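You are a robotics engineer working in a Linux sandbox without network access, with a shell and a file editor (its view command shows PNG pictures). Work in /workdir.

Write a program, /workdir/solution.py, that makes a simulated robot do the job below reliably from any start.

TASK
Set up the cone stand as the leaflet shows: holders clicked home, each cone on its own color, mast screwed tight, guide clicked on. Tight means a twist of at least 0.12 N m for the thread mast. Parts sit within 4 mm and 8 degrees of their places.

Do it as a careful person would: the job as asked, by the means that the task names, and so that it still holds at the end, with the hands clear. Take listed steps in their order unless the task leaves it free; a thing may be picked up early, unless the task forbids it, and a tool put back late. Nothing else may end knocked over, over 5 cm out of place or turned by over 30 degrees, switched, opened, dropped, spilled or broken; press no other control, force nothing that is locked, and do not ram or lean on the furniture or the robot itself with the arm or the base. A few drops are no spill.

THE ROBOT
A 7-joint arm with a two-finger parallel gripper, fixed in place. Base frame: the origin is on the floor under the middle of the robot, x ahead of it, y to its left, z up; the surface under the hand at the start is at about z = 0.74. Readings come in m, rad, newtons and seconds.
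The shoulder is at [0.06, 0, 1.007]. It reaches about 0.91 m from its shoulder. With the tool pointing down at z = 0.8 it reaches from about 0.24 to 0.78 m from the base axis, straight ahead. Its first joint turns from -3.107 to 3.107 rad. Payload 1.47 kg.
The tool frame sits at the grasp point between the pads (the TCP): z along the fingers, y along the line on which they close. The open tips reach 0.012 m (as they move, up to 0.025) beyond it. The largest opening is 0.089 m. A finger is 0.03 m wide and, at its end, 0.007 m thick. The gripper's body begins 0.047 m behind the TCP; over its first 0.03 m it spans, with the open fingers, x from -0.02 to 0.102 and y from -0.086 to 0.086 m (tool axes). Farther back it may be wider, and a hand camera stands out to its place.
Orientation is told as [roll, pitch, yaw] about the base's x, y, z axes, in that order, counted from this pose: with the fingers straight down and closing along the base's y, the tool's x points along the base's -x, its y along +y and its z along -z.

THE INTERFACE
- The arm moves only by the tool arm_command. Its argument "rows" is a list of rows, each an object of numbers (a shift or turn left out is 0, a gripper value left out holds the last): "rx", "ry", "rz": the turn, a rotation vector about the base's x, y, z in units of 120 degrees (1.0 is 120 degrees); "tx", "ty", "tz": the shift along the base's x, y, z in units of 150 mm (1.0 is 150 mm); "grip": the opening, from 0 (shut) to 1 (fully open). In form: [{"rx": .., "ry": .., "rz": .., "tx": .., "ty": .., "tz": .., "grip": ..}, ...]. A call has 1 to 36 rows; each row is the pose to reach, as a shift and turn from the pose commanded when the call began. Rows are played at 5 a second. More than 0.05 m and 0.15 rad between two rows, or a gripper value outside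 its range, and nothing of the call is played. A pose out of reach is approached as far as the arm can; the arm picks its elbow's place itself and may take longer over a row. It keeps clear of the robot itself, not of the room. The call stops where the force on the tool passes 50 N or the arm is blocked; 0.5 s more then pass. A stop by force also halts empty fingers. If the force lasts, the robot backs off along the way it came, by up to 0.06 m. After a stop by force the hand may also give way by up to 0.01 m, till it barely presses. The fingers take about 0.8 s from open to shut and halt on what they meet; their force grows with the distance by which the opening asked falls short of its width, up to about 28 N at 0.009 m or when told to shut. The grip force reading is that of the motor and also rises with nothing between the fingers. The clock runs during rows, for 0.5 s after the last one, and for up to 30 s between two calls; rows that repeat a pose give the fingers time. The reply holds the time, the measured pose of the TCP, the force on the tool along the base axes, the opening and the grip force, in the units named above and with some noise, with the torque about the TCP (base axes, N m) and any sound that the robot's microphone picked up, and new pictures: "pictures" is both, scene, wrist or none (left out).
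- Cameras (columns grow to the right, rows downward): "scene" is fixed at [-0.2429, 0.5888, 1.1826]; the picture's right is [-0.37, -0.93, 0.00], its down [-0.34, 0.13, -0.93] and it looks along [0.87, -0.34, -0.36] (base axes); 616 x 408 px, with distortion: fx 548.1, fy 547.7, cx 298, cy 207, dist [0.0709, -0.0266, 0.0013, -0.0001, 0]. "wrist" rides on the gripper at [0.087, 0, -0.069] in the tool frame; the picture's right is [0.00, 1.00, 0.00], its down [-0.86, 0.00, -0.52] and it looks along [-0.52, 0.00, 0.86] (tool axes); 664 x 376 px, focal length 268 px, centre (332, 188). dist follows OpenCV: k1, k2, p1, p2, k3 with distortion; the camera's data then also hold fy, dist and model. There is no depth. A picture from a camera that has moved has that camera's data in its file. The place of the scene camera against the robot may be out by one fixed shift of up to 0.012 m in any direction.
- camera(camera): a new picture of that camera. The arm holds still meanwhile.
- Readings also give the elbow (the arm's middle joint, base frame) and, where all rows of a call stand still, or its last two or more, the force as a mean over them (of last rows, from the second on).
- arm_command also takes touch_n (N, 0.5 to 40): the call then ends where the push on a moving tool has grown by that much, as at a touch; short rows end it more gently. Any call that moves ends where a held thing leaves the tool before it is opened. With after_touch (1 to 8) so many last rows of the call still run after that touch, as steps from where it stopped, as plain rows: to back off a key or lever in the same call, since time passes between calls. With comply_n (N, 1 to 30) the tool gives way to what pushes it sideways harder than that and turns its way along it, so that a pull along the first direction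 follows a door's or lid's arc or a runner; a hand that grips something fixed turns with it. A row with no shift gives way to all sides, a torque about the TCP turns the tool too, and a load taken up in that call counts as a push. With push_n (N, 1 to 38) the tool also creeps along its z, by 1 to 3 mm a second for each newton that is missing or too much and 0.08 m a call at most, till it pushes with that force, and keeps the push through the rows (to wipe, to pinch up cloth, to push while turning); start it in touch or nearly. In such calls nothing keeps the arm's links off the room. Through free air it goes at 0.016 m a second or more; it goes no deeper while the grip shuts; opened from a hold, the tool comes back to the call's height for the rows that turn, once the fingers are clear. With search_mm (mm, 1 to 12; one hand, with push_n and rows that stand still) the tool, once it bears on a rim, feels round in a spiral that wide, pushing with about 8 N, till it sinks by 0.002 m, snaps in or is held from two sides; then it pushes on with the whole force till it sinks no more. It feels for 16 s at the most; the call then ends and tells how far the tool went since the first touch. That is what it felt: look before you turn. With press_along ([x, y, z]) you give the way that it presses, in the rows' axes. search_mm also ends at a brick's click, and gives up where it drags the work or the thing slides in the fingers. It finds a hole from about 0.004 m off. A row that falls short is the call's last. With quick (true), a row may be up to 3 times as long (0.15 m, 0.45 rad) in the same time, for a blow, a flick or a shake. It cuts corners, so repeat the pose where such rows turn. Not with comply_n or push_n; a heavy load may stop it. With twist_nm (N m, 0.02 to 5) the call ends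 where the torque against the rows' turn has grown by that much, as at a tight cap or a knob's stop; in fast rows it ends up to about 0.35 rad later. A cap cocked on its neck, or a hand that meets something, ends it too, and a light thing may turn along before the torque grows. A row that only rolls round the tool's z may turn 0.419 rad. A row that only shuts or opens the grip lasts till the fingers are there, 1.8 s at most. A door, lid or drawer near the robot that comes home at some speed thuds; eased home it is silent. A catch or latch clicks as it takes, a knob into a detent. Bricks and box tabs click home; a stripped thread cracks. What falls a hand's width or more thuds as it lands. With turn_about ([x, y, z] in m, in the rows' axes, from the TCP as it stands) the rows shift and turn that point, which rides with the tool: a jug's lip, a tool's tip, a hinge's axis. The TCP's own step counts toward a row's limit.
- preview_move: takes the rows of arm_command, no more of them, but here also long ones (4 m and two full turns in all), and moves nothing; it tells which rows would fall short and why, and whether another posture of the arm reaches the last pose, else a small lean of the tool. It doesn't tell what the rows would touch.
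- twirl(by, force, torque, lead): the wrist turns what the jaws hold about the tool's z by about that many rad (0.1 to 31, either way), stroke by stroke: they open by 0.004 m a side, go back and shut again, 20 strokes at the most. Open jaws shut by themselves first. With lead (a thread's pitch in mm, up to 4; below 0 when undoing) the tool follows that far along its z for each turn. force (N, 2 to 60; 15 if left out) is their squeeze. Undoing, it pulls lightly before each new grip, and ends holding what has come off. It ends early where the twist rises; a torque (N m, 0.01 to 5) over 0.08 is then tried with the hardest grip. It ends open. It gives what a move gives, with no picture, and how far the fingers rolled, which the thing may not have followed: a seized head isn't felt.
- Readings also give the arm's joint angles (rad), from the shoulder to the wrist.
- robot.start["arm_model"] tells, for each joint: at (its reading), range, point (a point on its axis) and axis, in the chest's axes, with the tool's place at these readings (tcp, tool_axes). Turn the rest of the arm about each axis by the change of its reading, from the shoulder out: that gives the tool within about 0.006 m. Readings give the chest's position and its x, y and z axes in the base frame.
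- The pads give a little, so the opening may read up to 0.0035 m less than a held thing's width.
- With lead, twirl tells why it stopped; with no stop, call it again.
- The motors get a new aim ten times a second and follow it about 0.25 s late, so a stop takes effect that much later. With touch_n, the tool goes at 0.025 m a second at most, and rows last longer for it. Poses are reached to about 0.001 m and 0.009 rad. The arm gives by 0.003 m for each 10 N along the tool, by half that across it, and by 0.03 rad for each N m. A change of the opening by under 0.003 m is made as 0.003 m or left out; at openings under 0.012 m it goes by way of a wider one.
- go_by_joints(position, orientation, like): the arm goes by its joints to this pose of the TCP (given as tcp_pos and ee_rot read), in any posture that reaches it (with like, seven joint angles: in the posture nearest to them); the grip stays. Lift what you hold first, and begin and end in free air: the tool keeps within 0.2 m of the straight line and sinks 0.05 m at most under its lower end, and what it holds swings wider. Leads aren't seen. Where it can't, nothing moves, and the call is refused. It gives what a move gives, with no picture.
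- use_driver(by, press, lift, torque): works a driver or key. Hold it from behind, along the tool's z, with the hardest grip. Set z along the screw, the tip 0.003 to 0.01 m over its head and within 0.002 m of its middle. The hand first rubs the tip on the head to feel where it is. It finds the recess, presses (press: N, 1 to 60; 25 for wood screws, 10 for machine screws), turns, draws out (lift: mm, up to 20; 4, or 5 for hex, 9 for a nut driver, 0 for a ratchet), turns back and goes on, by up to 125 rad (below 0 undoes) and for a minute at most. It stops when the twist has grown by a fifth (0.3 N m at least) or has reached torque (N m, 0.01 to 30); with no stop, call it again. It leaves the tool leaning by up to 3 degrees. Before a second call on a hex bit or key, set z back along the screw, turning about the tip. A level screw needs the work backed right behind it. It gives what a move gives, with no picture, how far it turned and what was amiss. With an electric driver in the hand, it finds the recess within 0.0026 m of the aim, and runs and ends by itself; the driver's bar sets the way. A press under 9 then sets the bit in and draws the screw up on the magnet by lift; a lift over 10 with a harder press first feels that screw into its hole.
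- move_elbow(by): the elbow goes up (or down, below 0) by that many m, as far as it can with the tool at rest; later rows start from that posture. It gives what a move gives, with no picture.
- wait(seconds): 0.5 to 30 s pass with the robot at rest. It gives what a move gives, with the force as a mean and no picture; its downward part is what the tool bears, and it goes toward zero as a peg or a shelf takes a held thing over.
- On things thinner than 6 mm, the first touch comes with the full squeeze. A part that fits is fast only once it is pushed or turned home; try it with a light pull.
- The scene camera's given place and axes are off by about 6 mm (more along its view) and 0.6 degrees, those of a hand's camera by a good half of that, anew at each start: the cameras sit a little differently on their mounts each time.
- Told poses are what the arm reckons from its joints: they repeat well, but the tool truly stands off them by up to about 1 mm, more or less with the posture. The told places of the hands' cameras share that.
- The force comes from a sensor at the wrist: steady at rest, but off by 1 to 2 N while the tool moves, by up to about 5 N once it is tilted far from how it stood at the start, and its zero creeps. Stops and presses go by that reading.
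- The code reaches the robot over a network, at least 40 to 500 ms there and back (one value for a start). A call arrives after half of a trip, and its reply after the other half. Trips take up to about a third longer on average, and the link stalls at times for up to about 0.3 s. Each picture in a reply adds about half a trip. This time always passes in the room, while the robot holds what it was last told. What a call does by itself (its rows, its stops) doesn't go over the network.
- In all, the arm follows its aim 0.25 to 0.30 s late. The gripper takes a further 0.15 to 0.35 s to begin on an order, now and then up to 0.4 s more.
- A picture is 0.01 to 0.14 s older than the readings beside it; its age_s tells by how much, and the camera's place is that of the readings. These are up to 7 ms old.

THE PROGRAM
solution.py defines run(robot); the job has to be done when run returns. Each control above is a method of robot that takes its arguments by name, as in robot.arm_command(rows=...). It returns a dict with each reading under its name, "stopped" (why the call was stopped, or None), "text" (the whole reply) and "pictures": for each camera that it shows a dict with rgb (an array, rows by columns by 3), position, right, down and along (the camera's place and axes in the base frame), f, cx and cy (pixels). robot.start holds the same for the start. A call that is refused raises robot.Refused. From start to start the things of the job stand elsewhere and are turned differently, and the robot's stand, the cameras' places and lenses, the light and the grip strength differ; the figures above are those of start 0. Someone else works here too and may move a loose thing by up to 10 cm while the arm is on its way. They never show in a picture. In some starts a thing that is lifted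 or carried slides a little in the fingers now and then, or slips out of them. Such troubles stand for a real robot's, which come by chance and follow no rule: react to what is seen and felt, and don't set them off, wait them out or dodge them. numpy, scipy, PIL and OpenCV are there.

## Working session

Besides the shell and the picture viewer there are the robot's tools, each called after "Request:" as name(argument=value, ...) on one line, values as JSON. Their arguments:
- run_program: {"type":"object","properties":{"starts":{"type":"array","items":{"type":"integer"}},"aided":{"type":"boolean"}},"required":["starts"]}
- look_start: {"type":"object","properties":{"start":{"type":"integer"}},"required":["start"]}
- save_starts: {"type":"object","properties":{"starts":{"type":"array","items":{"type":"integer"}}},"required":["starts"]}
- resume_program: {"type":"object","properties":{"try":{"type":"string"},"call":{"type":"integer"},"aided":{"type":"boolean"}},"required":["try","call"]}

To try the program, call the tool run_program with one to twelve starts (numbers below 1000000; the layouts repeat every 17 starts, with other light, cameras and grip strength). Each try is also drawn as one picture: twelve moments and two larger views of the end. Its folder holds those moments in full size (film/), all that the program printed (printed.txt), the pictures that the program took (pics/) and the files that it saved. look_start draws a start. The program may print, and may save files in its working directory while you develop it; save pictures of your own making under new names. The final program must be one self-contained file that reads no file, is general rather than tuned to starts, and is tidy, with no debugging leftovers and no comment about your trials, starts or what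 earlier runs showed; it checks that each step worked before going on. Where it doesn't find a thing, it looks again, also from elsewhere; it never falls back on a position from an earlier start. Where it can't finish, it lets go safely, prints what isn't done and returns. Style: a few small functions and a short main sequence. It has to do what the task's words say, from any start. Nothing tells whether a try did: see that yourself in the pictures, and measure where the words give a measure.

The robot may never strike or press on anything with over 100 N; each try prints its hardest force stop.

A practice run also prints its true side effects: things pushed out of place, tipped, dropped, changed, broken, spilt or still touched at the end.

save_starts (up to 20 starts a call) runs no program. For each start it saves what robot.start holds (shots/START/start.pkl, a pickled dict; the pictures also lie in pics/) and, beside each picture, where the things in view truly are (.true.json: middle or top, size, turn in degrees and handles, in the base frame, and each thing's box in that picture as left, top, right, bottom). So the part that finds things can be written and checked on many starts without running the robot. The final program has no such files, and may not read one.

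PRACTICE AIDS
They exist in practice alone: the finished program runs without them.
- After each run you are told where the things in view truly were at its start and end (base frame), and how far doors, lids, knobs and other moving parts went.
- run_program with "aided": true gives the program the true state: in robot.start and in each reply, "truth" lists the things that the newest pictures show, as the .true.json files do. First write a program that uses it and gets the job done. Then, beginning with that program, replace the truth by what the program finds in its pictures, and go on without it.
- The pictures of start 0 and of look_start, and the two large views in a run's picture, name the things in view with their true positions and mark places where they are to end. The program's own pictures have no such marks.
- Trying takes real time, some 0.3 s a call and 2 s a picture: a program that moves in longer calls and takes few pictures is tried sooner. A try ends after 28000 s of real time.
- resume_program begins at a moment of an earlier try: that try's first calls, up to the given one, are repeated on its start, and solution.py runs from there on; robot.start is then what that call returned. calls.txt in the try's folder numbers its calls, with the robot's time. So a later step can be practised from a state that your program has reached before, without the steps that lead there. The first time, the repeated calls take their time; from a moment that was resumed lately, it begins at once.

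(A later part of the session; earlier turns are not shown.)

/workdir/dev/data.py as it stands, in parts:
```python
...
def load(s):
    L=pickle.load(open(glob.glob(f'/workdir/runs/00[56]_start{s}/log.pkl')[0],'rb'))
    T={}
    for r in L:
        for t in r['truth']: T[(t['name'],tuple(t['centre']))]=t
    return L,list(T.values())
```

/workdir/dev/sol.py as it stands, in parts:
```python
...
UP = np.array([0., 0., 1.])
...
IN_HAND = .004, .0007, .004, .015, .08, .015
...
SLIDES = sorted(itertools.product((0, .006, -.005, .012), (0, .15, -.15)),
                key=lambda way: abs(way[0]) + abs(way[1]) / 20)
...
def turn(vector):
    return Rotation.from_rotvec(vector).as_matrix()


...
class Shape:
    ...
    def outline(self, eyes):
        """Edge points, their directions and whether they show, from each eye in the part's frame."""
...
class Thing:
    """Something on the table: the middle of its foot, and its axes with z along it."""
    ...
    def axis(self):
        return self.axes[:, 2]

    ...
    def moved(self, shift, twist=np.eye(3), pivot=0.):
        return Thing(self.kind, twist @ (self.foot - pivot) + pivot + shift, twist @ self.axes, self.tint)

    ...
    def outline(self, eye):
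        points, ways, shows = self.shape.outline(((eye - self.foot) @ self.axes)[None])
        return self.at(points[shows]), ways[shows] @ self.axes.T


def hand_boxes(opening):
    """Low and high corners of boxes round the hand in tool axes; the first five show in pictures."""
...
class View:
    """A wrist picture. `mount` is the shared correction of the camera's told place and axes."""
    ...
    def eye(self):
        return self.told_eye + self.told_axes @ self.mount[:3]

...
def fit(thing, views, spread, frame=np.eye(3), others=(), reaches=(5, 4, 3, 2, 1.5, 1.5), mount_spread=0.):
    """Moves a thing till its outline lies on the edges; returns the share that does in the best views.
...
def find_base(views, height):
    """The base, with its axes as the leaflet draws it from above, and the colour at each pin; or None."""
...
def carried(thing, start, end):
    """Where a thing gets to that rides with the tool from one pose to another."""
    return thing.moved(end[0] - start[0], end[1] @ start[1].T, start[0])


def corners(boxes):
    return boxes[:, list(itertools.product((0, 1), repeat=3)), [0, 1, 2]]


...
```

Request:
run_program(starts=[600,601,602,603,604,605,606,607,608,609,610,611])

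```text
start 600: the program ran to its end; ended at 1017 s after 455 calls; force stops 0; side effects: none; picture: runs/049_start600/film.png
truly, at the start (base frame, m): cone stand base middle [0.495, 0.198, 0.765], turned -45.0 degrees; yellow serger cone middle [0.533, 0.386, 0.787], turned 140.0 degrees; green serger cone middle [0.555, -0.002, 0.787], turned 142.0 degrees; red serger cone middle [0.28, 0.353, 0.787], turned 24.0 degrees; blue serger cone middle [0.455, 0.357, 0.787], turned 41.0 degrees; thread mast middle [0.755, 0.051, 0.835], turned -164.0 degrees; thread guide middle [0.694, 0.267, 0.754], turned -138.0 degrees; cone holder middle [0.404, 0.098, 0.755], turned -33.0 degrees; cone holder middle [0.342, 0.274, 0.755], turned 73.0 degrees; cone holder middle [0.457, 0.046, 0.755], turned 83.0 degrees; cone holder middle [0.649, 0.082, 0.755], turned -126.0 degrees; leaflet middle [0.781, 0.428, 0.873], turned -42.0 degrees
truly, at the end (base frame, m): cone stand base middle [0.495, 0.198, 0.765], turned -45.0 degrees; yellow serger cone middle [0.422, 0.199, 0.804], turned 125.0 degrees; green serger cone middle [0.496, 0.271, 0.804], turned 173.0 degrees; red serger cone middle [0.569, 0.198, 0.804], turned -21.0 degrees; blue serger cone middle [0.495, 0.125, 0.804], turned 10.0 degrees; thread mast middle [0.495, 0.198, 0.847], turned -131.0 degrees; thread guide middle [0.495, 0.198, 0.936], turned -162.0 degrees
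The cone stand is set up.

start 601: the program ran to its end; ended at 1322 s after 672 calls; force stops 0; side effects: none; picture: runs/049_start601/film.png
truly, at the start (base frame, m): cone stand base middle [0.619, 0.322, 0.765], turned -43.0 degrees; yellow serger cone middle [0.448, 0.265, 0.787], turned -12.0 degrees; green serger cone middle [0.518, 0.195, 0.787], turned -2.0 degrees; red serger cone middle [0.638, 0.53, 0.787], turned 60.0 degrees; blue serger cone middle [0.403, 0.423, 0.787], turned 140.0 degrees; thread mast middle [0.816, 0.266, 0.835], turned -167.0 degrees; thread guide middle [0.699, 0.112, 0.754], turned 163.0 degrees; cone holder middle [0.295, 0.434, 0.755], turned 166.0 degrees; cone holder middle [0.511, 0.432, 0.755], turned 42.0 degrees; cone holder middle [0.431, 0.518, 0.755], turned -113.0 degrees; cone holder middle [0.735, 0.002, 0.755], turned 114.0 degrees
truly, at the end (base frame, m): cone stand base middle [0.62, 0.322, 0.765], turned -43.0 degrees; yellow serger cone middle [0.546, 0.32, 0.804], turned -10.0 degrees; green serger cone middle [0.617, 0.395, 0.804], turned 0.0 degrees; red serger cone middle [0.693, 0.325, 0.804], turned 52.0 degrees; blue serger cone middle [0.622, 0.249, 0.804], turned 113.0 degrees; thread mast middle [0.62, 0.322, 0.847], turned -146.0 degrees; thread guide middle [0.62, 0.322, 0.936], turned -157.0 degrees
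Looking again: the holder is no longer in the hand.
Looking again: the holder is no longer in the hand.
Looking again: the holder is no longer in the hand.
The cone stand is set up.

start 602: the program ran to its end; ended at 997 s after 483 calls; force stops 0; side effects: none; picture: runs/049_start602/film.png
truly, at the start (base frame, m): cone stand base middle [0.462, 0.365, 0.765], turned 135.0 degrees; yellow serger cone middle [0.795, 0.22, 0.787], turned 27.0 degrees; green serger cone middle [0.545, 0.206, 0.787], turned 1.0 degrees; red serger cone middle [0.26, 0.55, 0.787], turned -172.0 degrees; blue serger cone middle [0.321, 0.488, 0.787], turned 122.0 degrees; thread mast middle [0.678, 0.191, 0.835], turned -138.0 degrees; thread guide middle [0.616, 0.107, 0.754], turned -125.0 degrees; cone holder middle [0.417, 0.586, 0.755], turned -86.0 degrees; cone holder middle [0.175, 0.521, 0.755], turned 63.0 degrees; cone holder middle [0.373, 0.215, 0.755], turned 116.0 degrees; cone holder middle [0.619, 0.411, 0.755], turned -74.0 degrees; mast block middle [0.678, 0.191, 0.76], turned -48.0 degrees; thumb nut middle [0.665, -0.028, 0.747], turned -135.0 degrees; satin ribbon roll middle [0.735, 0.043, 0.752], turned -135.0 degrees
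truly, at the end (base frame, m): cone stand base middle [0.462, 0.365, 0.765], turned 135.0 degrees; yellow serger cone middle [0.535, 0.365, 0.804], turned 27.0 degrees; green serger cone middle [0.463, 0.291, 0.804], turned 2.0 degrees; red serger cone middle [0.389, 0.365, 0.804], turned 158.0 degrees; blue serger cone middle [0.462, 0.438, 0.804], turned 108.0 degrees; thread mast middle [0.462, 0.365, 0.847], turned -102.0 degrees; thread guide middle [0.462, 0.365, 0.936], turned -107.0 degrees
The cone stand is set up.

start 603: the program ran to its end; ended at 1174 s after 531 calls; force stops 0; side effects: none; picture: runs/049_start603/film.png
truly, at the start (base frame, m): cone stand base middle [0.516, 0.245, 0.765], turned -139.0 degrees; yellow serger cone middle [0.671, 0.056, 0.787], turned -68.0 degrees; green serger cone middle [0.607, -0.01, 0.787], turned 3.0 degrees; red serger cone middle [0.386, 0.382, 0.787], turned 39.0 degrees; blue serger cone middle [0.423, 0.512, 0.787], turned 75.0 degrees; thread mast middle [0.796, 0.06, 0.835], turned -138.0 degrees; thread guide middle [0.74, 0.177, 0.754], turned -143.0 degrees; cone holder middle [0.468, 0.427, 0.755], turned 136.0 degrees; cone holder middle [0.304, 0.321, 0.755], turned -164.0 degrees; cone holder middle [0.391, 0.162, 0.755], turned -134.0 degrees; cone holder middle [0.605, 0.128, 0.755], turned 151.0 degrees
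truly, at the end (base frame, m): cone stand base middle [0.516, 0.245, 0.765], turned -139.0 degrees; yellow serger cone middle [0.521, 0.318, 0.804], turned -57.0 degrees; green serger cone middle [0.59, 0.24, 0.804], turned 30.0 degrees; red serger cone middle [0.511, 0.172, 0.804], turned 20.0 degrees; blue serger cone middle [0.443, 0.25, 0.804], turned 42.0 degrees; thread mast middle [0.516, 0.245, 0.847], turned -108.0 degrees; thread guide middle [0.516, 0.245, 0.936], turned -138.0 degrees
Looking again: the holder is not where it was.
The cone stand is set up.

start 604: the program ran to its end; ended at 1145 s after 508 calls; force stops 0; side effects: none; picture: runs/049_start604/film.png
truly, at the start (base frame, m): cone stand base middle [0.413, 0.383, 0.765], turned -140.0 degrees; yellow serger cone middle [0.373, 0.186, 0.787], turned -60.0 degrees; green serger cone middle [0.743, 0.106, 0.787], turned 167.0 degrees; red serger cone middle [0.337, 0.566, 0.787], turned -21.0 degrees; blue serger cone middle [0.202, 0.489, 0.787], turned -45.0 degrees; thread mast middle [0.703, 0.245, 0.835], turned -122.0 degrees; thread guide middle [0.589, 0.181, 0.754], turned -86.0 degrees; cone holder middle [0.24, 0.35, 0.755], turned 101.0 degrees; cone holder middle [0.463, 0.551, 0.755], turned -72.0 degrees; cone holder middle [0.58, 0.446, 0.755], turned -93.0 degrees; cone holder middle [0.675, 0.05, 0.755], turned 65.0 degrees; thumb nut middle [0.7, -0.064, 0.747], turned -135.0 degrees
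truly, at the end (base frame, m): cone stand base middle [0.413, 0.383, 0.765], turned -140.0 degrees; yellow serger cone middle [0.419, 0.457, 0.804], turned -34.0 degrees; green serger cone middle [0.487, 0.378, 0.804], turned -167.0 degrees; red serger cone middle [0.407, 0.311, 0.804], turned -35.0 degrees; blue serger cone middle [0.34, 0.389, 0.804], turned -68.0 degrees; thread mast middle [0.413, 0.383, 0.847], turned -95.0 degrees; thread guide middle [0.413, 0.383, 0.936], turned -86.0 degrees
Looking again: the blue cone is no longer in the hand.
The cone stand is set up.

start 605: the program ran to its end; ended at 1312 s after 567 calls; force stops 0; side effects: none; picture: runs/049_start605/film.png
truly, at the start (base frame, m): cone stand base middle [0.596, 0.294, 0.765], turned 138.0 degrees; yellow serger cone middle [0.645, 0.112, 0.787], turned -19.0 degrees; green serger cone middle [0.811, 0.215, 0.787], turned -133.0 degrees; red serger cone middle [0.467, 0.444, 0.787], turned 75.0 degrees; blue serger cone middle [0.53, 0.137, 0.787], turned -105.0 degrees; thread mast middle [0.849, 0.115, 0.835], turned -148.0 degrees; thread guide middle [0.754, -0.01, 0.754], turned 38.0 degrees; cone holder middle [0.358, 0.27, 0.755], turned 128.0 degrees; cone holder middle [0.511, 0.539, 0.755], turned 111.0 degrees; cone holder middle [0.411, 0.496, 0.755], turned 51.0 degrees; cone holder middle [0.607, 0.019, 0.755], turned -130.0 degrees
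truly, at the end (base frame, m): cone stand base middle [0.596, 0.294, 0.765], turned 138.0 degrees; yellow serger cone middle [0.671, 0.299, 0.804], turned 0.0 degrees; green serger cone middle [0.602, 0.22, 0.804], turned -100.0 degrees; red serger cone middle [0.522, 0.29, 0.804], turned 61.0 degrees; blue serger cone middle [0.593, 0.368, 0.804], turned -86.0 degrees; thread mast middle [0.596, 0.294, 0.847], turned 145.0 degrees; thread guide middle [0.596, 0.294, 0.936], turned 74.0 degrees
Looking again: the mast does not show in its place.
The cone stand is set up.

start 606: the program ran to its end; ended at 969 s after 455 calls; force stops 0; side effects: none; picture: runs/049_start606/film.png
truly, at the start (base frame, m): cone stand base middle [0.344, 0.343, 0.765], turned -49.0 degrees; yellow serger cone middle [0.425, 0.191, 0.787], turned -133.0 degrees; green serger cone middle [0.748, 0.3, 0.787], turned 114.0 degrees; red serger cone middle [0.172, 0.552, 0.787], turned 99.0 degrees; blue serger cone middle [0.521, 0.407, 0.787], turned 142.0 degrees; thread mast middle [0.578, 0.161, 0.835], turned -112.0 degrees; thread guide middle [0.589, 0.338, 0.754], turned -136.0 degrees; cone holder middle [0.208, 0.265, 0.755], turned -150.0 degrees; cone holder middle [0.329, 0.616, 0.755], turned -35.0 degrees; cone holder middle [0.252, 0.501, 0.755], turned 135.0 degrees; cone holder middle [0.358, 0.152, 0.755], turned 3.0 degrees; mast block middle [0.578, 0.161, 0.76], turned -22.0 degrees; thumb nut middle [0.594, -0.028, 0.747], turned -135.0 degrees; satin ribbon roll middle [0.665, 0.043, 0.752], turned -135.0 degrees
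truly, at the end (base frame, m): cone stand base middle [0.345, 0.343, 0.765], turned -49.0 degrees; yellow serger cone middle [0.272, 0.348, 0.804], turned -105.0 degrees; green serger cone middle [0.349, 0.417, 0.804], turned 139.0 degrees; red serger cone middle [0.418, 0.339, 0.804], turned 65.0 degrees; blue serger cone middle [0.34, 0.27, 0.804], turned 139.0 degrees; thread mast middle [0.345, 0.343, 0.847], turned -67.0 degrees; thread guide middle [0.345, 0.343, 0.936], turned -109.0 degrees
The cone stand is set up.

start 607: the program ran to its end; ended at 1250 s after 558 calls; force stops 0; side effects: none; picture: runs/049_start607/film.png
truly, at the start (base frame, m): cone stand base middle [0.505, 0.239, 0.765], turned -45.0 degrees; yellow serger cone middle [0.637, 0.131, 0.787], turned 110.0 degrees; green serger cone middle [0.749, 0.034, 0.787], turned -146.0 degrees; red serger cone middle [0.508, 0.499, 0.787], turned 145.0 degrees; blue serger cone middle [0.395, 0.533, 0.787], turned 101.0 degrees; thread mast middle [0.851, 0.128, 0.835], turned -110.0 degrees; thread guide middle [0.763, 0.234, 0.754], turned -131.0 degrees; cone holder middle [0.377, 0.158, 0.755], turned -161.0 degrees; cone holder middle [0.347, 0.437, 0.755], turned 78.0 degrees; cone holder middle [0.443, 0.376, 0.755], turned -159.0 degrees; cone holder middle [0.669, 0.302, 0.755], turned 18.0 degrees
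truly, at the end (base frame, m): cone stand base middle [0.506, 0.239, 0.765], turned -45.0 degrees; yellow serger cone middle [0.432, 0.24, 0.804], turned 126.0 degrees; green serger cone middle [0.506, 0.312, 0.804], turned -116.0 degrees; red serger cone middle [0.579, 0.238, 0.804], turned 129.0 degrees; blue serger cone middle [0.505, 0.165, 0.804], turned 54.0 degrees; thread mast middle [0.506, 0.239, 0.847], turned -93.0 degrees; thread guide middle [0.506, 0.239, 0.936], turned -106.0 degrees
Looking again: the holder is not where it was.
The cone stand is set up.

start 608: the program ran to its end; ended at 1241 s after 608 calls; force stops 0; side effects: none; picture: runs/049_start608/film.png
truly, at the start (base frame, m): cone stand base middle [0.51, 0.366, 0.765], turned -54.0 degrees; yellow serger cone middle [0.701, 0.411, 0.787], turned -172.0 degrees; green serger cone middle [0.582, 0.075, 0.787], turned -132.0 degrees; red serger cone middle [0.383, 0.609, 0.787], turned 147.0 degrees; blue serger cone middle [0.327, 0.466, 0.787], turned 73.0 degrees; thread mast middle [0.809, 0.26, 0.835], turned -157.0 degrees; thread guide middle [0.605, 0.209, 0.754], turned 140.0 degrees; cone holder middle [0.466, 0.189, 0.755], turned -22.0 degrees; cone holder middle [0.284, 0.349, 0.755], turned -29.0 degrees; cone holder middle [0.239, 0.522, 0.755], turned -22.0 degrees; cone holder middle [0.743, 0.175, 0.755], turned -22.0 degrees; thumb nut middle [0.735, -0.028, 0.747], turned -135.0 degrees; white reel flange middle [0.813, -0.078, 0.751], turned -135.0 degrees; satin ribbon roll middle [0.806, 0.043, 0.752], turned -135.0 degrees
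truly, at the end (base frame, m): cone stand base middle [0.51, 0.366, 0.765], turned -54.0 degrees; yellow serger cone middle [0.438, 0.378, 0.804], turned -166.0 degrees; green serger cone middle [0.522, 0.438, 0.804], turned -102.0 degrees; red serger cone middle [0.582, 0.354, 0.804], turned 123.0 degrees; blue serger cone middle [0.498, 0.292, 0.804], turned 52.0 degrees; thread mast middle [0.51, 0.366, 0.847], turned -135.0 degrees; thread guide middle [0.51, 0.366, 0.936], turned -178.0 degrees
Looking again: the holder is no longer in the hand.
Looking again: the holder is no longer in the hand.
Looking again: the blue cone is no longer in the hand.
The cone stand is set up.

start 609: the program ran to its end; ended at 1214 s after 588 calls; force stops 0; side effects: none; picture: runs/049_start609/film.png
truly, at the start (base frame, m): cone stand base middle [0.428, 0.262, 0.765], turned -46.0 degrees; yellow serger cone middle [0.746, 0.127, 0.787], turned 101.0 degrees; green serger cone middle [0.652, 0.032, 0.787], turned 149.0 degrees; red serger cone middle [0.184, 0.365, 0.787], turned -98.0 degrees; blue serger cone middle [0.36, 0.442, 0.787], turned -164.0 degrees; thread mast middle [0.602, 0.108, 0.835], turned -124.0 degrees; thread guide middle [0.683, 0.214, 0.754], turned -140.0 degrees; cone holder middle [0.339, 0.155, 0.755], turned -61.0 degrees; cone holder middle [0.262, 0.224, 0.755], turned -5.0 degrees; cone holder middle [0.598, 0.35, 0.755], turned -31.0 degrees; cone holder middle [0.466, 0.001, 0.755], turned -31.0 degrees; mast block middle [0.602, 0.108, 0.76], turned -34.0 degrees
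truly, at the end (base frame, m): cone stand base middle [0.428, 0.262, 0.765], turned -46.0 degrees; yellow serger cone middle [0.355, 0.264, 0.804], turned 130.0 degrees; green serger cone middle [0.43, 0.336, 0.804], turned -152.0 degrees; red serger cone middle [0.502, 0.261, 0.804], turned -144.0 degrees; blue serger cone middle [0.427, 0.189, 0.804], turned 166.0 degrees; thread mast middle [0.428, 0.262, 0.847], turned -110.0 degrees; thread guide middle [0.428, 0.262, 0.936], turned -107.0 degrees
Looking again: the holder is no longer in the hand.
Looking again: the blue cone is no longer in the hand.
Looking again: the blue cone is no longer in the hand.
The cone stand is set up.

start 610: the program ran to its end; ended at 1008 s after 453 calls; force stops 0; side effects: none; picture: runs/049_start610/film.png
truly, at the start (base frame, m): cone stand base middle [0.415, 0.268, 0.765], turned -48.0 degrees; yellow serger cone middle [0.506, 0.134, 0.787], turned 31.0 degrees; green serger cone middle [0.594, -0.07, 0.787], turned -8.0 degrees; red serger cone middle [0.316, 0.426, 0.787], turned 159.0 degrees; blue serger cone middle [0.263, 0.52, 0.787], turned -98.0 degrees; thread mast middle [0.673, 0.128, 0.835], turned -133.0 degrees; thread guide middle [0.638, 0.229, 0.754], turned -136.0 degrees; cone holder middle [0.211, 0.405, 0.755], turned 145.0 degrees; cone holder middle [0.516, 0.379, 0.755], turned 119.0 degrees; cone holder middle [0.198, 0.31, 0.755], turned -113.0 degrees; cone holder middle [0.569, 0.045, 0.755], turned -68.0 degrees
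truly, at the end (base frame, m): cone stand base middle [0.415, 0.268, 0.765], turned -48.0 degrees; yellow serger cone middle [0.341, 0.272, 0.804], turned 59.0 degrees; green serger cone middle [0.419, 0.342, 0.804], turned 36.0 degrees; red serger cone middle [0.488, 0.266, 0.804], turned 128.0 degrees; blue serger cone middle [0.411, 0.195, 0.804], turned -146.0 degrees; thread mast middle [0.415, 0.268, 0.847], turned -102.0 degrees; thread guide middle [0.415, 0.268, 0.936], turned -112.0 degrees
The cone stand is set up.

start 611: the program ran to its end; ended at 1060 s after 502 calls; force stops 0; side effects: none; picture: runs/049_start611/film.png
truly, at the start (base frame, m): cone stand base middle [0.495, 0.196, 0.765], turned -47.0 degrees; yellow serger cone middle [0.732, -0.051, 0.787], turned 30.0 degrees; green serger cone middle [0.611, -0.034, 0.787], turned -143.0 degrees; red serger cone middle [0.226, 0.393, 0.787], turned -158.0 degrees; blue serger cone middle [0.588, 0.334, 0.787], turned 54.0 degrees; thread mast middle [0.781, 0.07, 0.835], turned -130.0 degrees; thread guide middle [0.693, 0.13, 0.754], turned -144.0 degrees; cone holder middle [0.243, 0.28, 0.755], turned 155.0 degrees; cone holder middle [0.442, 0.471, 0.755], turned -80.0 degrees; cone holder middle [0.4, 0.301, 0.755], turned -139.0 degrees; cone holder middle [0.513, 0.007, 0.755], turned -5.0 degrees
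truly, at the end (base frame, m): cone stand base middle [0.495, 0.196, 0.765], turned -47.0 degrees; yellow serger cone middle [0.423, 0.198, 0.804], turned 59.0 degrees; green serger cone middle [0.499, 0.27, 0.804], turned -115.0 degrees; red serger cone middle [0.569, 0.193, 0.804], turned 170.0 degrees; blue serger cone middle [0.492, 0.123, 0.804], turned 36.0 degrees; thread mast middle [0.495, 0.196, 0.847], turned -100.0 degrees; thread guide middle [0.495, 0.196, 0.936], turned -108.0 degrees
The cone stand is set up.
```

```bash
cd /workdir; python3 - <<'E'
import numpy as np
# end truth of run 049: base xy+yaw, yellow, green, red, blue xy, guide yaw
E={600:((.495,.198,-45),(.422,.199),(.496,.271),(.569,.198),(.495,.125),-162),601:((.62,.322,-43),(.546,.32),(.617,.395),(.693,.325),(.622,.249),-157),
602:((.462,.365,135),(.535,.365),(.463,.291),(.389,.365),(.462,.438),-107),603:((.516,.245,-139),(.521,.318),(.59,.24),(.511,.172),(.443,.25),-138),
604:((.413,.383,-140),(.419,.457),(.487,.378),(.407,.311),(.34,.389),-86),605:((.596,.294,138),(.671,.299),(.602,.22),(.522,.29),(.593,.368),74),
606:((.345,.343,-49),(.272,.348),(.349,.417),(.418,.339),(.34,.27),-109),607:((.506,.239,-45),(.432,.24),(.506,.312),(.579,.238),(.505,.165),-106),
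608:((.51,.366,-54),(.438,.378),(.522,.438),(.582,.354),(.498,.292),-178),609:((.428,.262,-46),(.355,.264),(.43,.336),(.502,.261),(.427,.189),-107),
610:((.415,.268,-48),(.341,.272),(.419,.342),(.488,.266),(.411,.195),-112),611:((.495,.196,-47),(.423,.198),(.499,.27),(.569,.193),(.492,.123),-108)}
P=.052*np.array([[-1,-1],[-1,1],[1,1],[1,-1]])
for s,(b,*c,g) in E.items():
    a=np.radians(b[2]); R=np.array([[np.cos(a),-np.sin(a)],[np.sin(a),np.cos(a)]])
    print(s,'cone miss mm',(1e3*np.linalg.norm(np.array(c)-b[:2]-P@R.T,axis=1)).round(1),'guide spin',(g-b[2]+30)%60-30)
E
grep -n twirl runs/049_start605/calls.txt; cmp solution.py runs/049_start605/solution.py && echo same file; grep -nE "open\(|truth|start[0-9]|trial run|debug|TODO|sleep" solution.py; wc -l solution.py
```

```text
600 cone miss mm [1.1 1.1 0.5 0.5] guide spin 3
601 cone miss mm [0.8 0.7 0.7 0.8] guide spin 6
602 cone miss mm [0.5 1.1 0.5 0.5] guide spin -2
603 cone miss mm [0.4 0.7 0.4 0.4] guide spin 1
604 cone miss mm [0.8 1.6 1.3 0.5] guide spin -6
605 cone miss mm [1.9 2.2 0.6 1. ] guide spin -4
606 cone miss mm [0.4 1.3 1.2 0.4] guide spin 0
607 cone miss mm [1.1 0.5 1.1 1.1] guide spin -1
608 cone miss mm [0.8 0.8 0.8 1.5] guide spin -4
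609 cone miss mm [0.9 0.9 0.6 0.6] guide spin -1
610 cone miss mm [0.6 0.6 1.9 0.5] guide spin -4
611 cone miss mm [1.6 1.5 0.7 0.7] guide spin -1
489:489 1130.2 s twirl
490:490 1174.8 s twirl
491:491 1186.5 s twirl
same file
1423 solution.py
```

View /workdir/runs/049_start605/film.png

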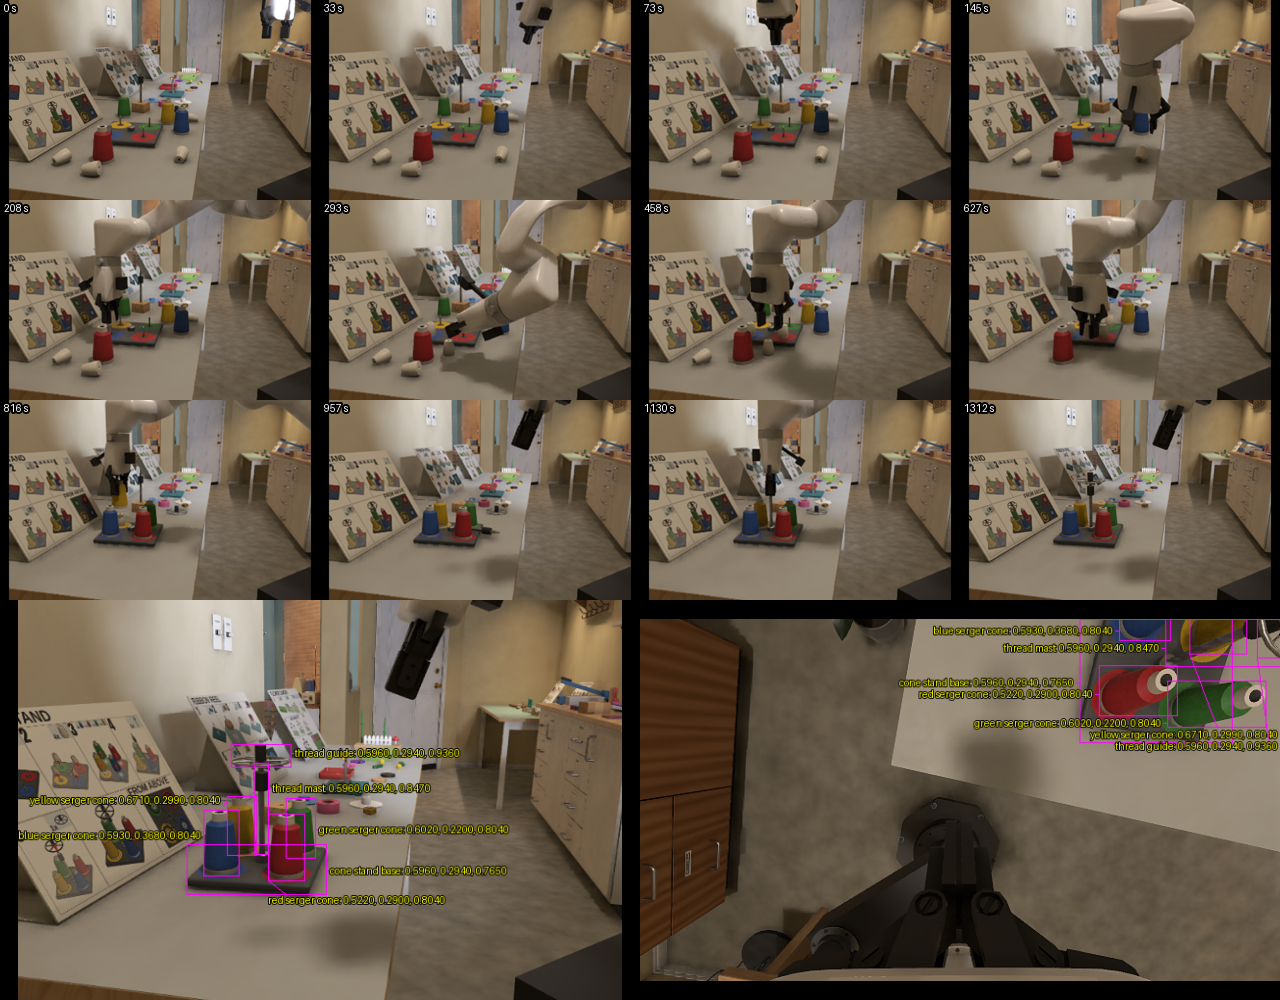

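```bash
cd /workdir/runs/049_start605; awk '$2>865 && $2<945 {printf "%s:%s:%s ",$1,$2,substr($4,1,3)}' calls.txt; echo; python3 - <<'E'
import glob,json,numpy as np,cv2
rows=[]
for f in sorted(glob.glob('pics/*_wrist.json')):
    n=int(f[5:8]); p=json.load(open(f)); p=p.get('camera',p)
    R=np.array([p['right'],p['down'],p['along']]).T; Rc=np.array([[0,1,0],[-.86,0,-.52],[-.52,0,.86]]).T; A=R@np.linalg.inv(Rc); pos=np.array(p['position'])-A@[.087,0,-.069]
    rows.append((n,pos,A[:,2]))
k=[i for i,r in enumerate(rows) if r[1][0]>.8][0]
for n,p,a in rows[k:k+7]: print(n,p.round(4),a.round(2))
ims=[]
for n,_,_ in rows[k+1:k+5]:
    im=cv2.imread(f'pics/{n:03d}_wrist.png')[:,132:532].copy(); cv2.putText(im,str(n),(3,20),0,.7,(0,255,255),2); ims.append(im)
cv2.imwrite('/workdir/dev/m605.png',np.hstack(ims))
E
```

```text
407:865.9:arm 408:867.5:arm 409:869.8:arm 410:870.8:arm 411:871.2:pre 412:874.2:arm 413:876.0:go_ 414:877.8:arm 415:878.1:pre 416:880.7:arm 417:881.7:arm 418:882.1:pre 419:885.6:arm 420:886.6:arm 421:887.1:pre 422:890.4:arm 423:891.4:arm 424:891.8:pre 425:895.4:arm 426:896.4:arm 427:896.8:pre 428:900.3:arm 429:901.3:arm 430:901.7:pre 431:905.0:arm 432:905.9:arm 433:906.4:pre 434:909.6:arm 435:910.5:arm 436:911.0:pre 437:914.3:arm 438:915.4:arm 439:915.7:pre 440:919.3:arm 441:920.3:arm 442:920.7:pre 443:924.1:arm 444:925.0:arm 
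410 [0.8067 0.215  0.8843] [ 0.39  0.1  -0.91]
418 [0.5976 0.2186 0.8921] [ 0.27  0.3  -0.91]
420 [0.5972 0.2174 0.8722] [ 0.27  0.3  -0.91]
424 [0.5894 0.2078 0.8949] [ 0.27  0.3  -0.91]
428 [0.6452 0.1141 0.8858] [ 0.  0. -1.]
436 [0.6698 0.3002 0.8925] [ 0.    0.   -0.99]
438 [0.6704 0.2994 0.8728] [ 0.  0. -1.]
```

View /workdir/dev/m605.png

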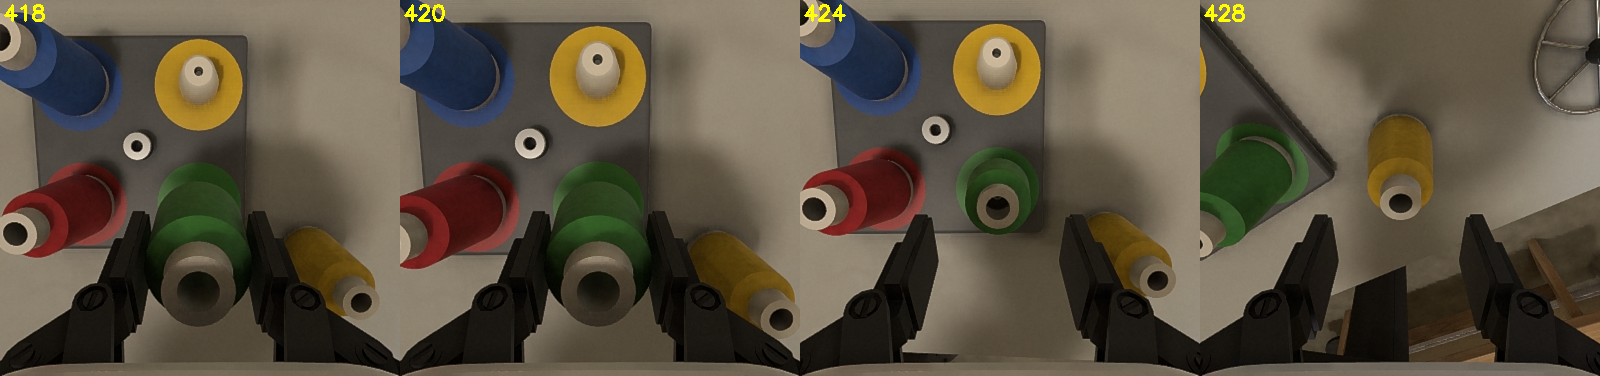

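```bash
cd /workdir/runs/049_start605; awk '$2>815 && $2<875 {printf "%s:%s:%s ",$1,$2,substr($4,1,3)}' calls.txt; echo; python3 - <<'E'
import glob,json,numpy as np,cv2
rows=[]
for f in sorted(glob.glob('pics/*_wrist.json')):
    n=int(f[5:8]); p=json.load(open(f)); p=p.get('camera',p)
    R=np.array([p['right'],p['down'],p['along']]).T; Rc=np.array([[0,1,0],[-.86,0,-.52],[-.52,0,.86]]).T; A=R@np.linalg.inv(Rc); pos=np.array(p['position'])-A@[.087,0,-.069]
    if n>440: rows.append((n,pos,A[:,2]))
for n,p,a in rows[:7]: print(n,p.round(4),a.round(2))
ims=[]
for n,_,_ in rows[1:5]:
    im=cv2.imread(f'pics/{n:03d}_wrist.png')[:,152:512].copy(); cv2.putText(im,str(n),(3,20),0,.7,(0,255,255),2); ims.append(im)
cv2.imwrite('/workdir/dev/m605.png',np.hstack(ims))
E
```

```text
386:815.5:arm 387:816.5:arm 388:818.3:arm 389:819.2:arm 390:827.1:arm 391:828.9:arm 392:831.1:arm 393:832.1:arm 394:833.9:arm 395:834.2:pre 396:838.6:arm 397:839.5:arm 398:841.2:arm 399:845.4:arm 400:847.2:arm 401:849.2:arm 402:850.0:pre 403:855.5:arm 404:856.5:arm 405:858.3:arm 406:859.3:arm 407:865.9:arm 408:867.5:arm 409:869.8:arm 410:870.8:arm 411:871.2:pre 412:874.2:arm 
442 [0.6715 0.2997 0.8975] [ 0.  0. -1.]
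446 [0.8428 0.1138 0.9636] [ 0.51  0.14 -0.84]
453 [0.5916 0.2916 0.9386] [ 0.44  0.29 -0.84]
455 [0.592  0.2919 0.9398] [ 0.57  0.36 -0.73]
460 [0.569  0.2799 0.9674] [ 0.57  0.36 -0.73]
467 [0.4279 0.2028 1.0609] [ 0.26  0.14 -0.95]
470 [0.4197 0.0018 1.0603] [ 0.34 -0.   -0.93]
```

View /workdir/dev/m605.png

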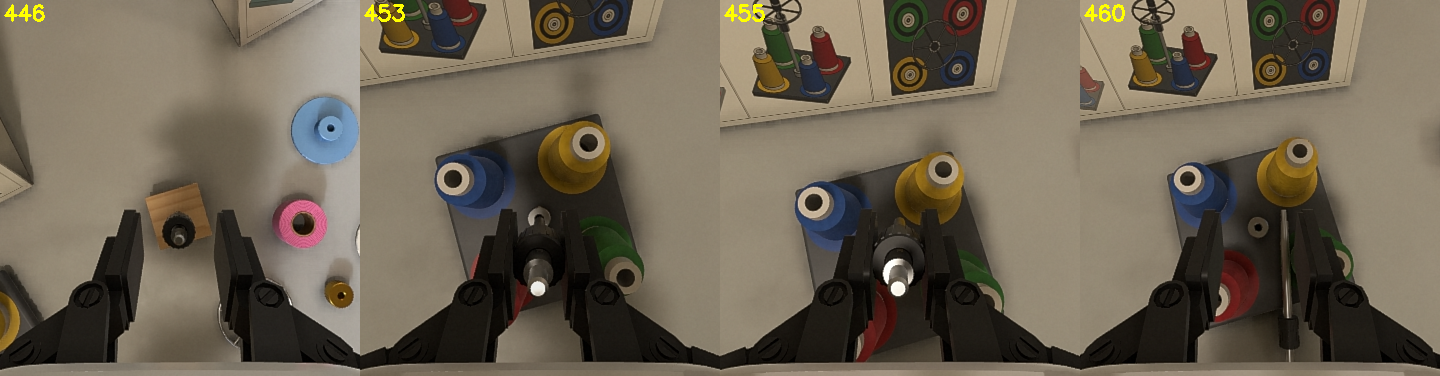

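```bash
cd /workdir/dev; cmp /workdir/solution.py sol_v4.py && echo "solution.py = sol_v4"; cat > t23.py <<'E'
import json,glob,cv2,numpy as np,sol
from sol import *
np.set_printoptions(precision=4,suppress=True)
D='/workdir/runs/049_start605/pics/'; mount=np.zeros(6)
def v(n,w=0.):
    p=json.load(open(D+f'{n:03d}_wrist.json')); p=p.get('camera',p); p['rgb']=cv2.imread(D+f'{n:03d}_wrist.png')[...,::-1].copy()
    R=np.array([p['right'],p['down'],p['along']]).T; Rc=np.array([[0,1,0],[-.8575,0,-.5145],[-.5145,0,.8575]]).T; A=R@np.linalg.inv(Rc); pos=np.array(p['position'])-A@[.087,0,-.069]
    x=View(p,mount,pos+corners(hand_boxes(w)[:5])@A.T); x.pose=pos,A; return x
ns=[int(f[-14:-11]) for f in sorted(glob.glob(D+'*_wrist.json'))][2:16]; V=[v(n) for n in ns]
base,c=find_base(V[:10],.757); fit(base,V,[.01,.01,.005,0,0,.1],reaches=(10,8,6,4,3,2,2,1.5),mount_spread=.004); print(base.foot,mount)
for n in 453,455:
    x=v(n,.0219); pos,A=x.pose
    if n==453: held=Thing('mast',pos+.012*A[:,2]-.133*UP,np.eye(3),'dark'); p0=x.pose
    else: held=carried(held,p0,x.pose)
    print(n,'prior foot',held.foot,'tilt %.1f'%np.degrees(held.tilt))
    for slide,swing in SLIDES:
        t=held.moved(-slide*UP,turn(swing*A[:,1]),pos); q=fit(t,[x],IN_HAND,frame=A)
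        print('  ',slide,swing,'q %.2f'%q,'d',((t.foot-held.foot)*1e3).round(1),'turn %.1f'%np.degrees(np.arccos(min(1,t.axis@held.axis))),'pts',len(t.outline(x.eye)[0]))
E
python3 t23.py; cd ../runs; grep -h "fit measure_held" 04[257]_start*/dbg.txt | sed -E 's/.*measure_held (\w+ )?(cone|mast|holder|guide) .* d \[([^]]*)\] turn (\S+) tilt \S+ q (\S+)/\2 \3 \4 \5/' | python3 -c "
import sys,numpy as np,collections
D=collections.defaultdict(list)
for l in sys.stdin:
    k,*v=l.split(); D[k].append([float(x) for x in v])
for k,v in D.items():
    v=np.array(v); print(k,len(v),'q pct',np.percentile(v[:,4],[0,10,50]),'big:',[(round(r[2],1),r[3],r[4]) for r in v.tolist() if r[3]>3 or abs(r[2])>3][:14])"
```

```text
solution.py = sol_v4
[0.596  0.295  0.7571] [-0.0002  0.0039 -0.0069  0.0013  0.0051  0.0005]
453 prior foot [0.5965 0.2948 0.795 ] tilt 0.0
   0 0 q 0.66 d [-0.2 -0.6 -0.1] turn 0.4 pts 120
   -0.005 0 q 0.57 d [0.7 0.  5.5] turn 0.2 pts 124
   0.006 0 q 0.65 d [ 1.1  0.1 -5.9] turn 0.6 pts 127
   0 0.15 q 0.34 d [9.8 7.8 3.2] turn 5.5 pts 136
   0 -0.15 q 0.58 d [-19.8 -15.5   2.8] turn 9.9 pts 81
   0.012 0 q 0.61 d [ -0.2  -0.6 -14.8] turn 0.3 pts 115
   -0.005 0.15 q 0.27 d [12.9 10.9  7.9] turn 7.1 pts 142
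   -0.005 -0.15 q 0.44 d [-19.4 -11.3   1.1] turn 8.3 pts 104
   0.006 0.15 q 0.36 d [16.5 13.1 -2.3] turn 8.2 pts 142
   0.006 -0.15 q 0.71 d [-26.3 -14.6  -4.8] turn 11.3 pts 80
   0.012 0.15 q 0.43 d [ 9.9  8.  -7.1] turn 5.0 pts 130
   0.012 -0.15 q 0.39 d [-21.7 -13.9 -11.4] turn 10.1 pts 80
455 prior foot [0.6213 0.308  0.8001] tilt 11.2
   0 0 q 0.74 d [ 1.6  0.2 -0.8] turn 1.0 pts 127
   -0.005 0 q 0.71 d [1.7 0.5 3.2] turn 1.1 pts 128
   0.006 0 q 0.79 d [ 2.3  0.8 -2.5] turn 1.2 pts 128
   0 0.15 q 0.58 d [4.2 2.4 7.9] turn 2.6 pts 127
   0 -0.15 q 0.81 d [-24.2 -15.5   1.1] turn 11.3 pts 80
   0.012 0 q 0.77 d [ 3.2  1.3 -4.3] turn 1.5 pts 128
   -0.005 0.15 q 0.48 d [ 4.1  2.7 11.6] turn 2.7 pts 126
   -0.005 -0.15 q 0.80 d [-24.3 -15.7   2.6] turn 11.4 pts 80
   0.006 0.15 q 0.47 d [ 6.8  3.8 -0.1] turn 3.6 pts 128
   0.006 -0.15 q 0.47 d [-20.6 -17.  -10.5] turn 10.5 pts 80
   0.012 0.15 q 0.49 d [ 6.8  3.7 -2.2] turn 3.6 pts 128
   0.012 -0.15 q 0.51 d [-22.6 -18.  -13. ] turn 11.2 pts 80
holder 157 q pct [0.82 0.9  0.95] big: []
cone 153 q pct [0.63 0.84 0.88] big: [(-6.0, 0.4, 0.87), (-5.7, 0.8, 0.68), (4.3, 0.1, 0.63)]
mast 59 q pct [0.66 0.72 0.86] big: [(-3.1, 0.7, 0.72)]
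guide 54 q pct [0.56 0.65 0.81] big: [(0.6, 4.5, 0.65), (-3.0, 8.7, 0.65), (4.2, 3.4, 0.91), (-5.1, 2.2, 0.83), (0.2, 6.9, 0.6), (-0.2, 3.4, 0.71), (1.2, 7.4, 0.56), (0.4, 5.1, 0.67), (1.0, 7.6, 0.6), (-2.5, 4.0, 0.65), (0.7, 3.6, 0.72)]
```

```bash
cd /workdir/dev; cmp sol.py ../solution.py && echo same; wc -l p1.py p2.py p3.py consts.txt; grep -n "def refit" -A48 p1.py; grep -n "def measure_held" -A70 p3.py
```

```text
same
  495 p1.py
  464 p2.py
  409 p3.py
   55 consts.txt
 1423 total
336:def refit(thing, views, trials, spread, **options):
337-    """Fits a thing from one first guess after another, till one fits well, and keeps the best fit."""
338-    best = 0.
339-    for trial in trials:
340-        score = fit(trial, views, spread, **options)
341-        if score > best + .01:
342-            best = score
343-            thing.become(trial)
344-        if best > .82:
345-            break
346-    return best
347-
348-
349-def table_grid(step):
350-    """Cells of a level grid over all that the arm can reach."""
351-    x, y = np.meshgrid(np.arange(-.4, .92, step), np.arange(-.92, .92, step), indexing="ij")
352-    return np.stack([x + SHOULDER[0], y, 0 * x], -1)
353-
354-
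355-def tint_share(views, points, name):
356-    """The share of the views of each point in which it has that tint."""
357-    hits = count = 0
358-    for view in views:
359-        pixels, mask = view.project(points), view.clear()
360-        hits, count = hits + sample(view.tint(name) * mask, pixels), count + sample(mask, pixels)
361-    return hits / np.maximum(count, 1)
362-
363-
364-def bare_radius(views, points):
365-    """How far the table is seen to be bare round each point."""
366-    radius = np.zeros(points.shape[:-1])
367-    for view in views:
368-        tensor = edge_tensor(cv2.GaussianBlur(view.raw.astype("f4"), (0, 0), 1.6))
369-        slope = np.sqrt(tensor[..., 0] + tensor[..., 2])
370-        plain = (slope < max(.009, 5 * np.percentile(slope, 25))) * view.clear() * view.tint("pale")
371-        room = cv2.distanceTransform(plain.astype("u1"), cv2.DIST_L2, 3)
372-        depth = (points - view.eye) @ view.axes[:, 2]
373-        radius = np.maximum(radius, sample(room, view.project(points)) * depth / view.f)
374-    return radius
375-
376-
377-def find_base(views, height):
378-    """The base, with its axes as the leaflet draws it from above, and the colour at each pin; or None."""
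379-    step = .005
380-    cells = table_grid(step) + height * UP
381-    band = np.abs(np.hypot(*np.mgrid[-7:8, -7:8]) * step - .029) < .006
382-    maps = np.array([cv2.filter2D(tint_share(views, cells, name), -1, band / band.sum()) for name in COLOURS])
383-    best = (.3, None, None)
384-    for yaw in np.radians(np.arange(0, 90, 4)):
164:def measure_held(arm, view):
165-    """Finds how the held thing sits in the fingers."""
166-    trials = [arm.held.moved(-slide * UP, turn(swing * arm.axes[:, 1]), arm.pos) for slide, swing in SLIDES]
167-    if refit(arm.held, [view], trials, IN_HAND, frame=arm.axes) < .35:
168-        raise Trouble(f"the {arm.held} cannot be made out in the hand")
169-
170-
171-def let_go(arm):
172-    """Opens the fingers and draws the hand up and back."""
173-    arm.held = None
174-    arm.grip(arm.opening + PLAY)
175-    arm.move(in_reach(arm.pos + .07 * unit(UP - arm.axes[:, 2]), arm.axes))
176-
177-
178-def resting(thing, ground):
179-    """The thing as it will settle on its lowest point when it is let go."""
180-    tilt, height = min(thing.shape.rests, key=lambda rest: abs(np.cos(np.radians(rest[0])) - thing.axis[2]))
181-    way = bearing(thing.axis)
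182-    axes = tipped(way, np.radians(tilt))
183-    twist = axes @ tipped(way, thing.tilt).T
184-    skin = thing.at(thing.shape.skin)
185-    lowest = skin[skin[:, 2].argmin()]
186-    return Thing(thing.kind, np.r_[(lowest + twist @ (thing.foot - lowest))[:2], ground + height], axes, thing.tint)
187-
188-
189-def lowest_point(pose, opening, held):
190-    """The height of the lowest point of the fingers and the held thing."""
191-    return min(fingertips(pose, opening)[:, 2].min(), held.at(held.shape.skin)[:, 2].min())
192-
193-
194-def plan_setting_down(arm, table, lean):
195-    """The cost and the pose for setting the held thing down: on a bare spot well inside the table, and handy."""
196-    thing, pose = arm.held, arm.pose
197-    cloud, plans = table.cloud(thing), [(np.inf, None)]
198-    insets = inset(np.reshape([spot for spot, _ in table.spots], (-1, 3)), table.known_ground)
199-    roll = -TIPPING_ROLL * (thing.axis @ arm.axes[:, 1]) * (thing.kind == "guide")
200-    for yaw in AROUND:
201-        level = np.zeros(3), hand(yaw, lean, roll)
202-        held = carried(thing, pose, level)
203-        rest = resting(held, 0.)
204-        middle = rest.at(rest.shape.heights[-1] / 2 * UP) * (1, 1, 0)
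205-        size = np.linalg.norm((rest.at(rest.shape.skin) - middle)[:, :2], axis=1).max()
206-        offset = -middle - lowest_point(level, arm.opening, held) * UP
207-        for (spot, room), inside in zip(table.spots, insets):
208-            goal, after = (spot + offset, level[1]), rest.moved(spot - middle)
209-            if room < min(size + .008, .07) or abs(hand_yaw(*goal)) > (1.4 if lean > .6 else 2.6):
210-                continue
211-            crowded = np.linalg.norm((cloud - spot)[:, :2], axis=1).min() < size + .015
212-            if crowded or spare_reach(spot + .12 * UP, TOOL_DOWN) < .01:
213-                continue
214-            cost = awkwardness(goal, arm.opening + PLAY, cloud, table.height - .01)
215-            cost += 1.5 * np.linalg.norm(goal[0] - pose[0]) + 60 * max(size + .025 - room, 0)
216-            cost += (max(EDGE_ROOM - inside, 0) / .07) ** 2
217-            if cost < min(plans, key=lambda plan: plan[0])[0]:
218-                plans.append((cost + (0 if after.upright else plan_tipping(table, after, cloud)[0]), goal))
219-    return min(plans, key=lambda plan: plan[0])
220-
221-
222-def movable_near(table, thing):
223-    """The thing, then what could be moved to get at it: loose parts and, on the plate, seated cones."""
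224-    cones = [table.seat(*step) for step in STEPS if step in table.seated and step[0] == "cone"]
225-    others = table.loose + (cones if table.on_plate(thing) else [])
226-    others.sort(key=lambda other: np.linalg.norm(other.key - thing.key))
227-    return [other for other in others if other in cones or np.linalg.norm(other.key - thing.key) < .12]
228-
229-
230-def turn_over(arm, table, wanted):
231-    """Tips a thing towards standing up, or puts it somewhere handier, or else moves what is in the way."""
232-    for thing in movable_near(table, wanted):
233-        if plan := plan_moving(table, thing):
234-            break
```

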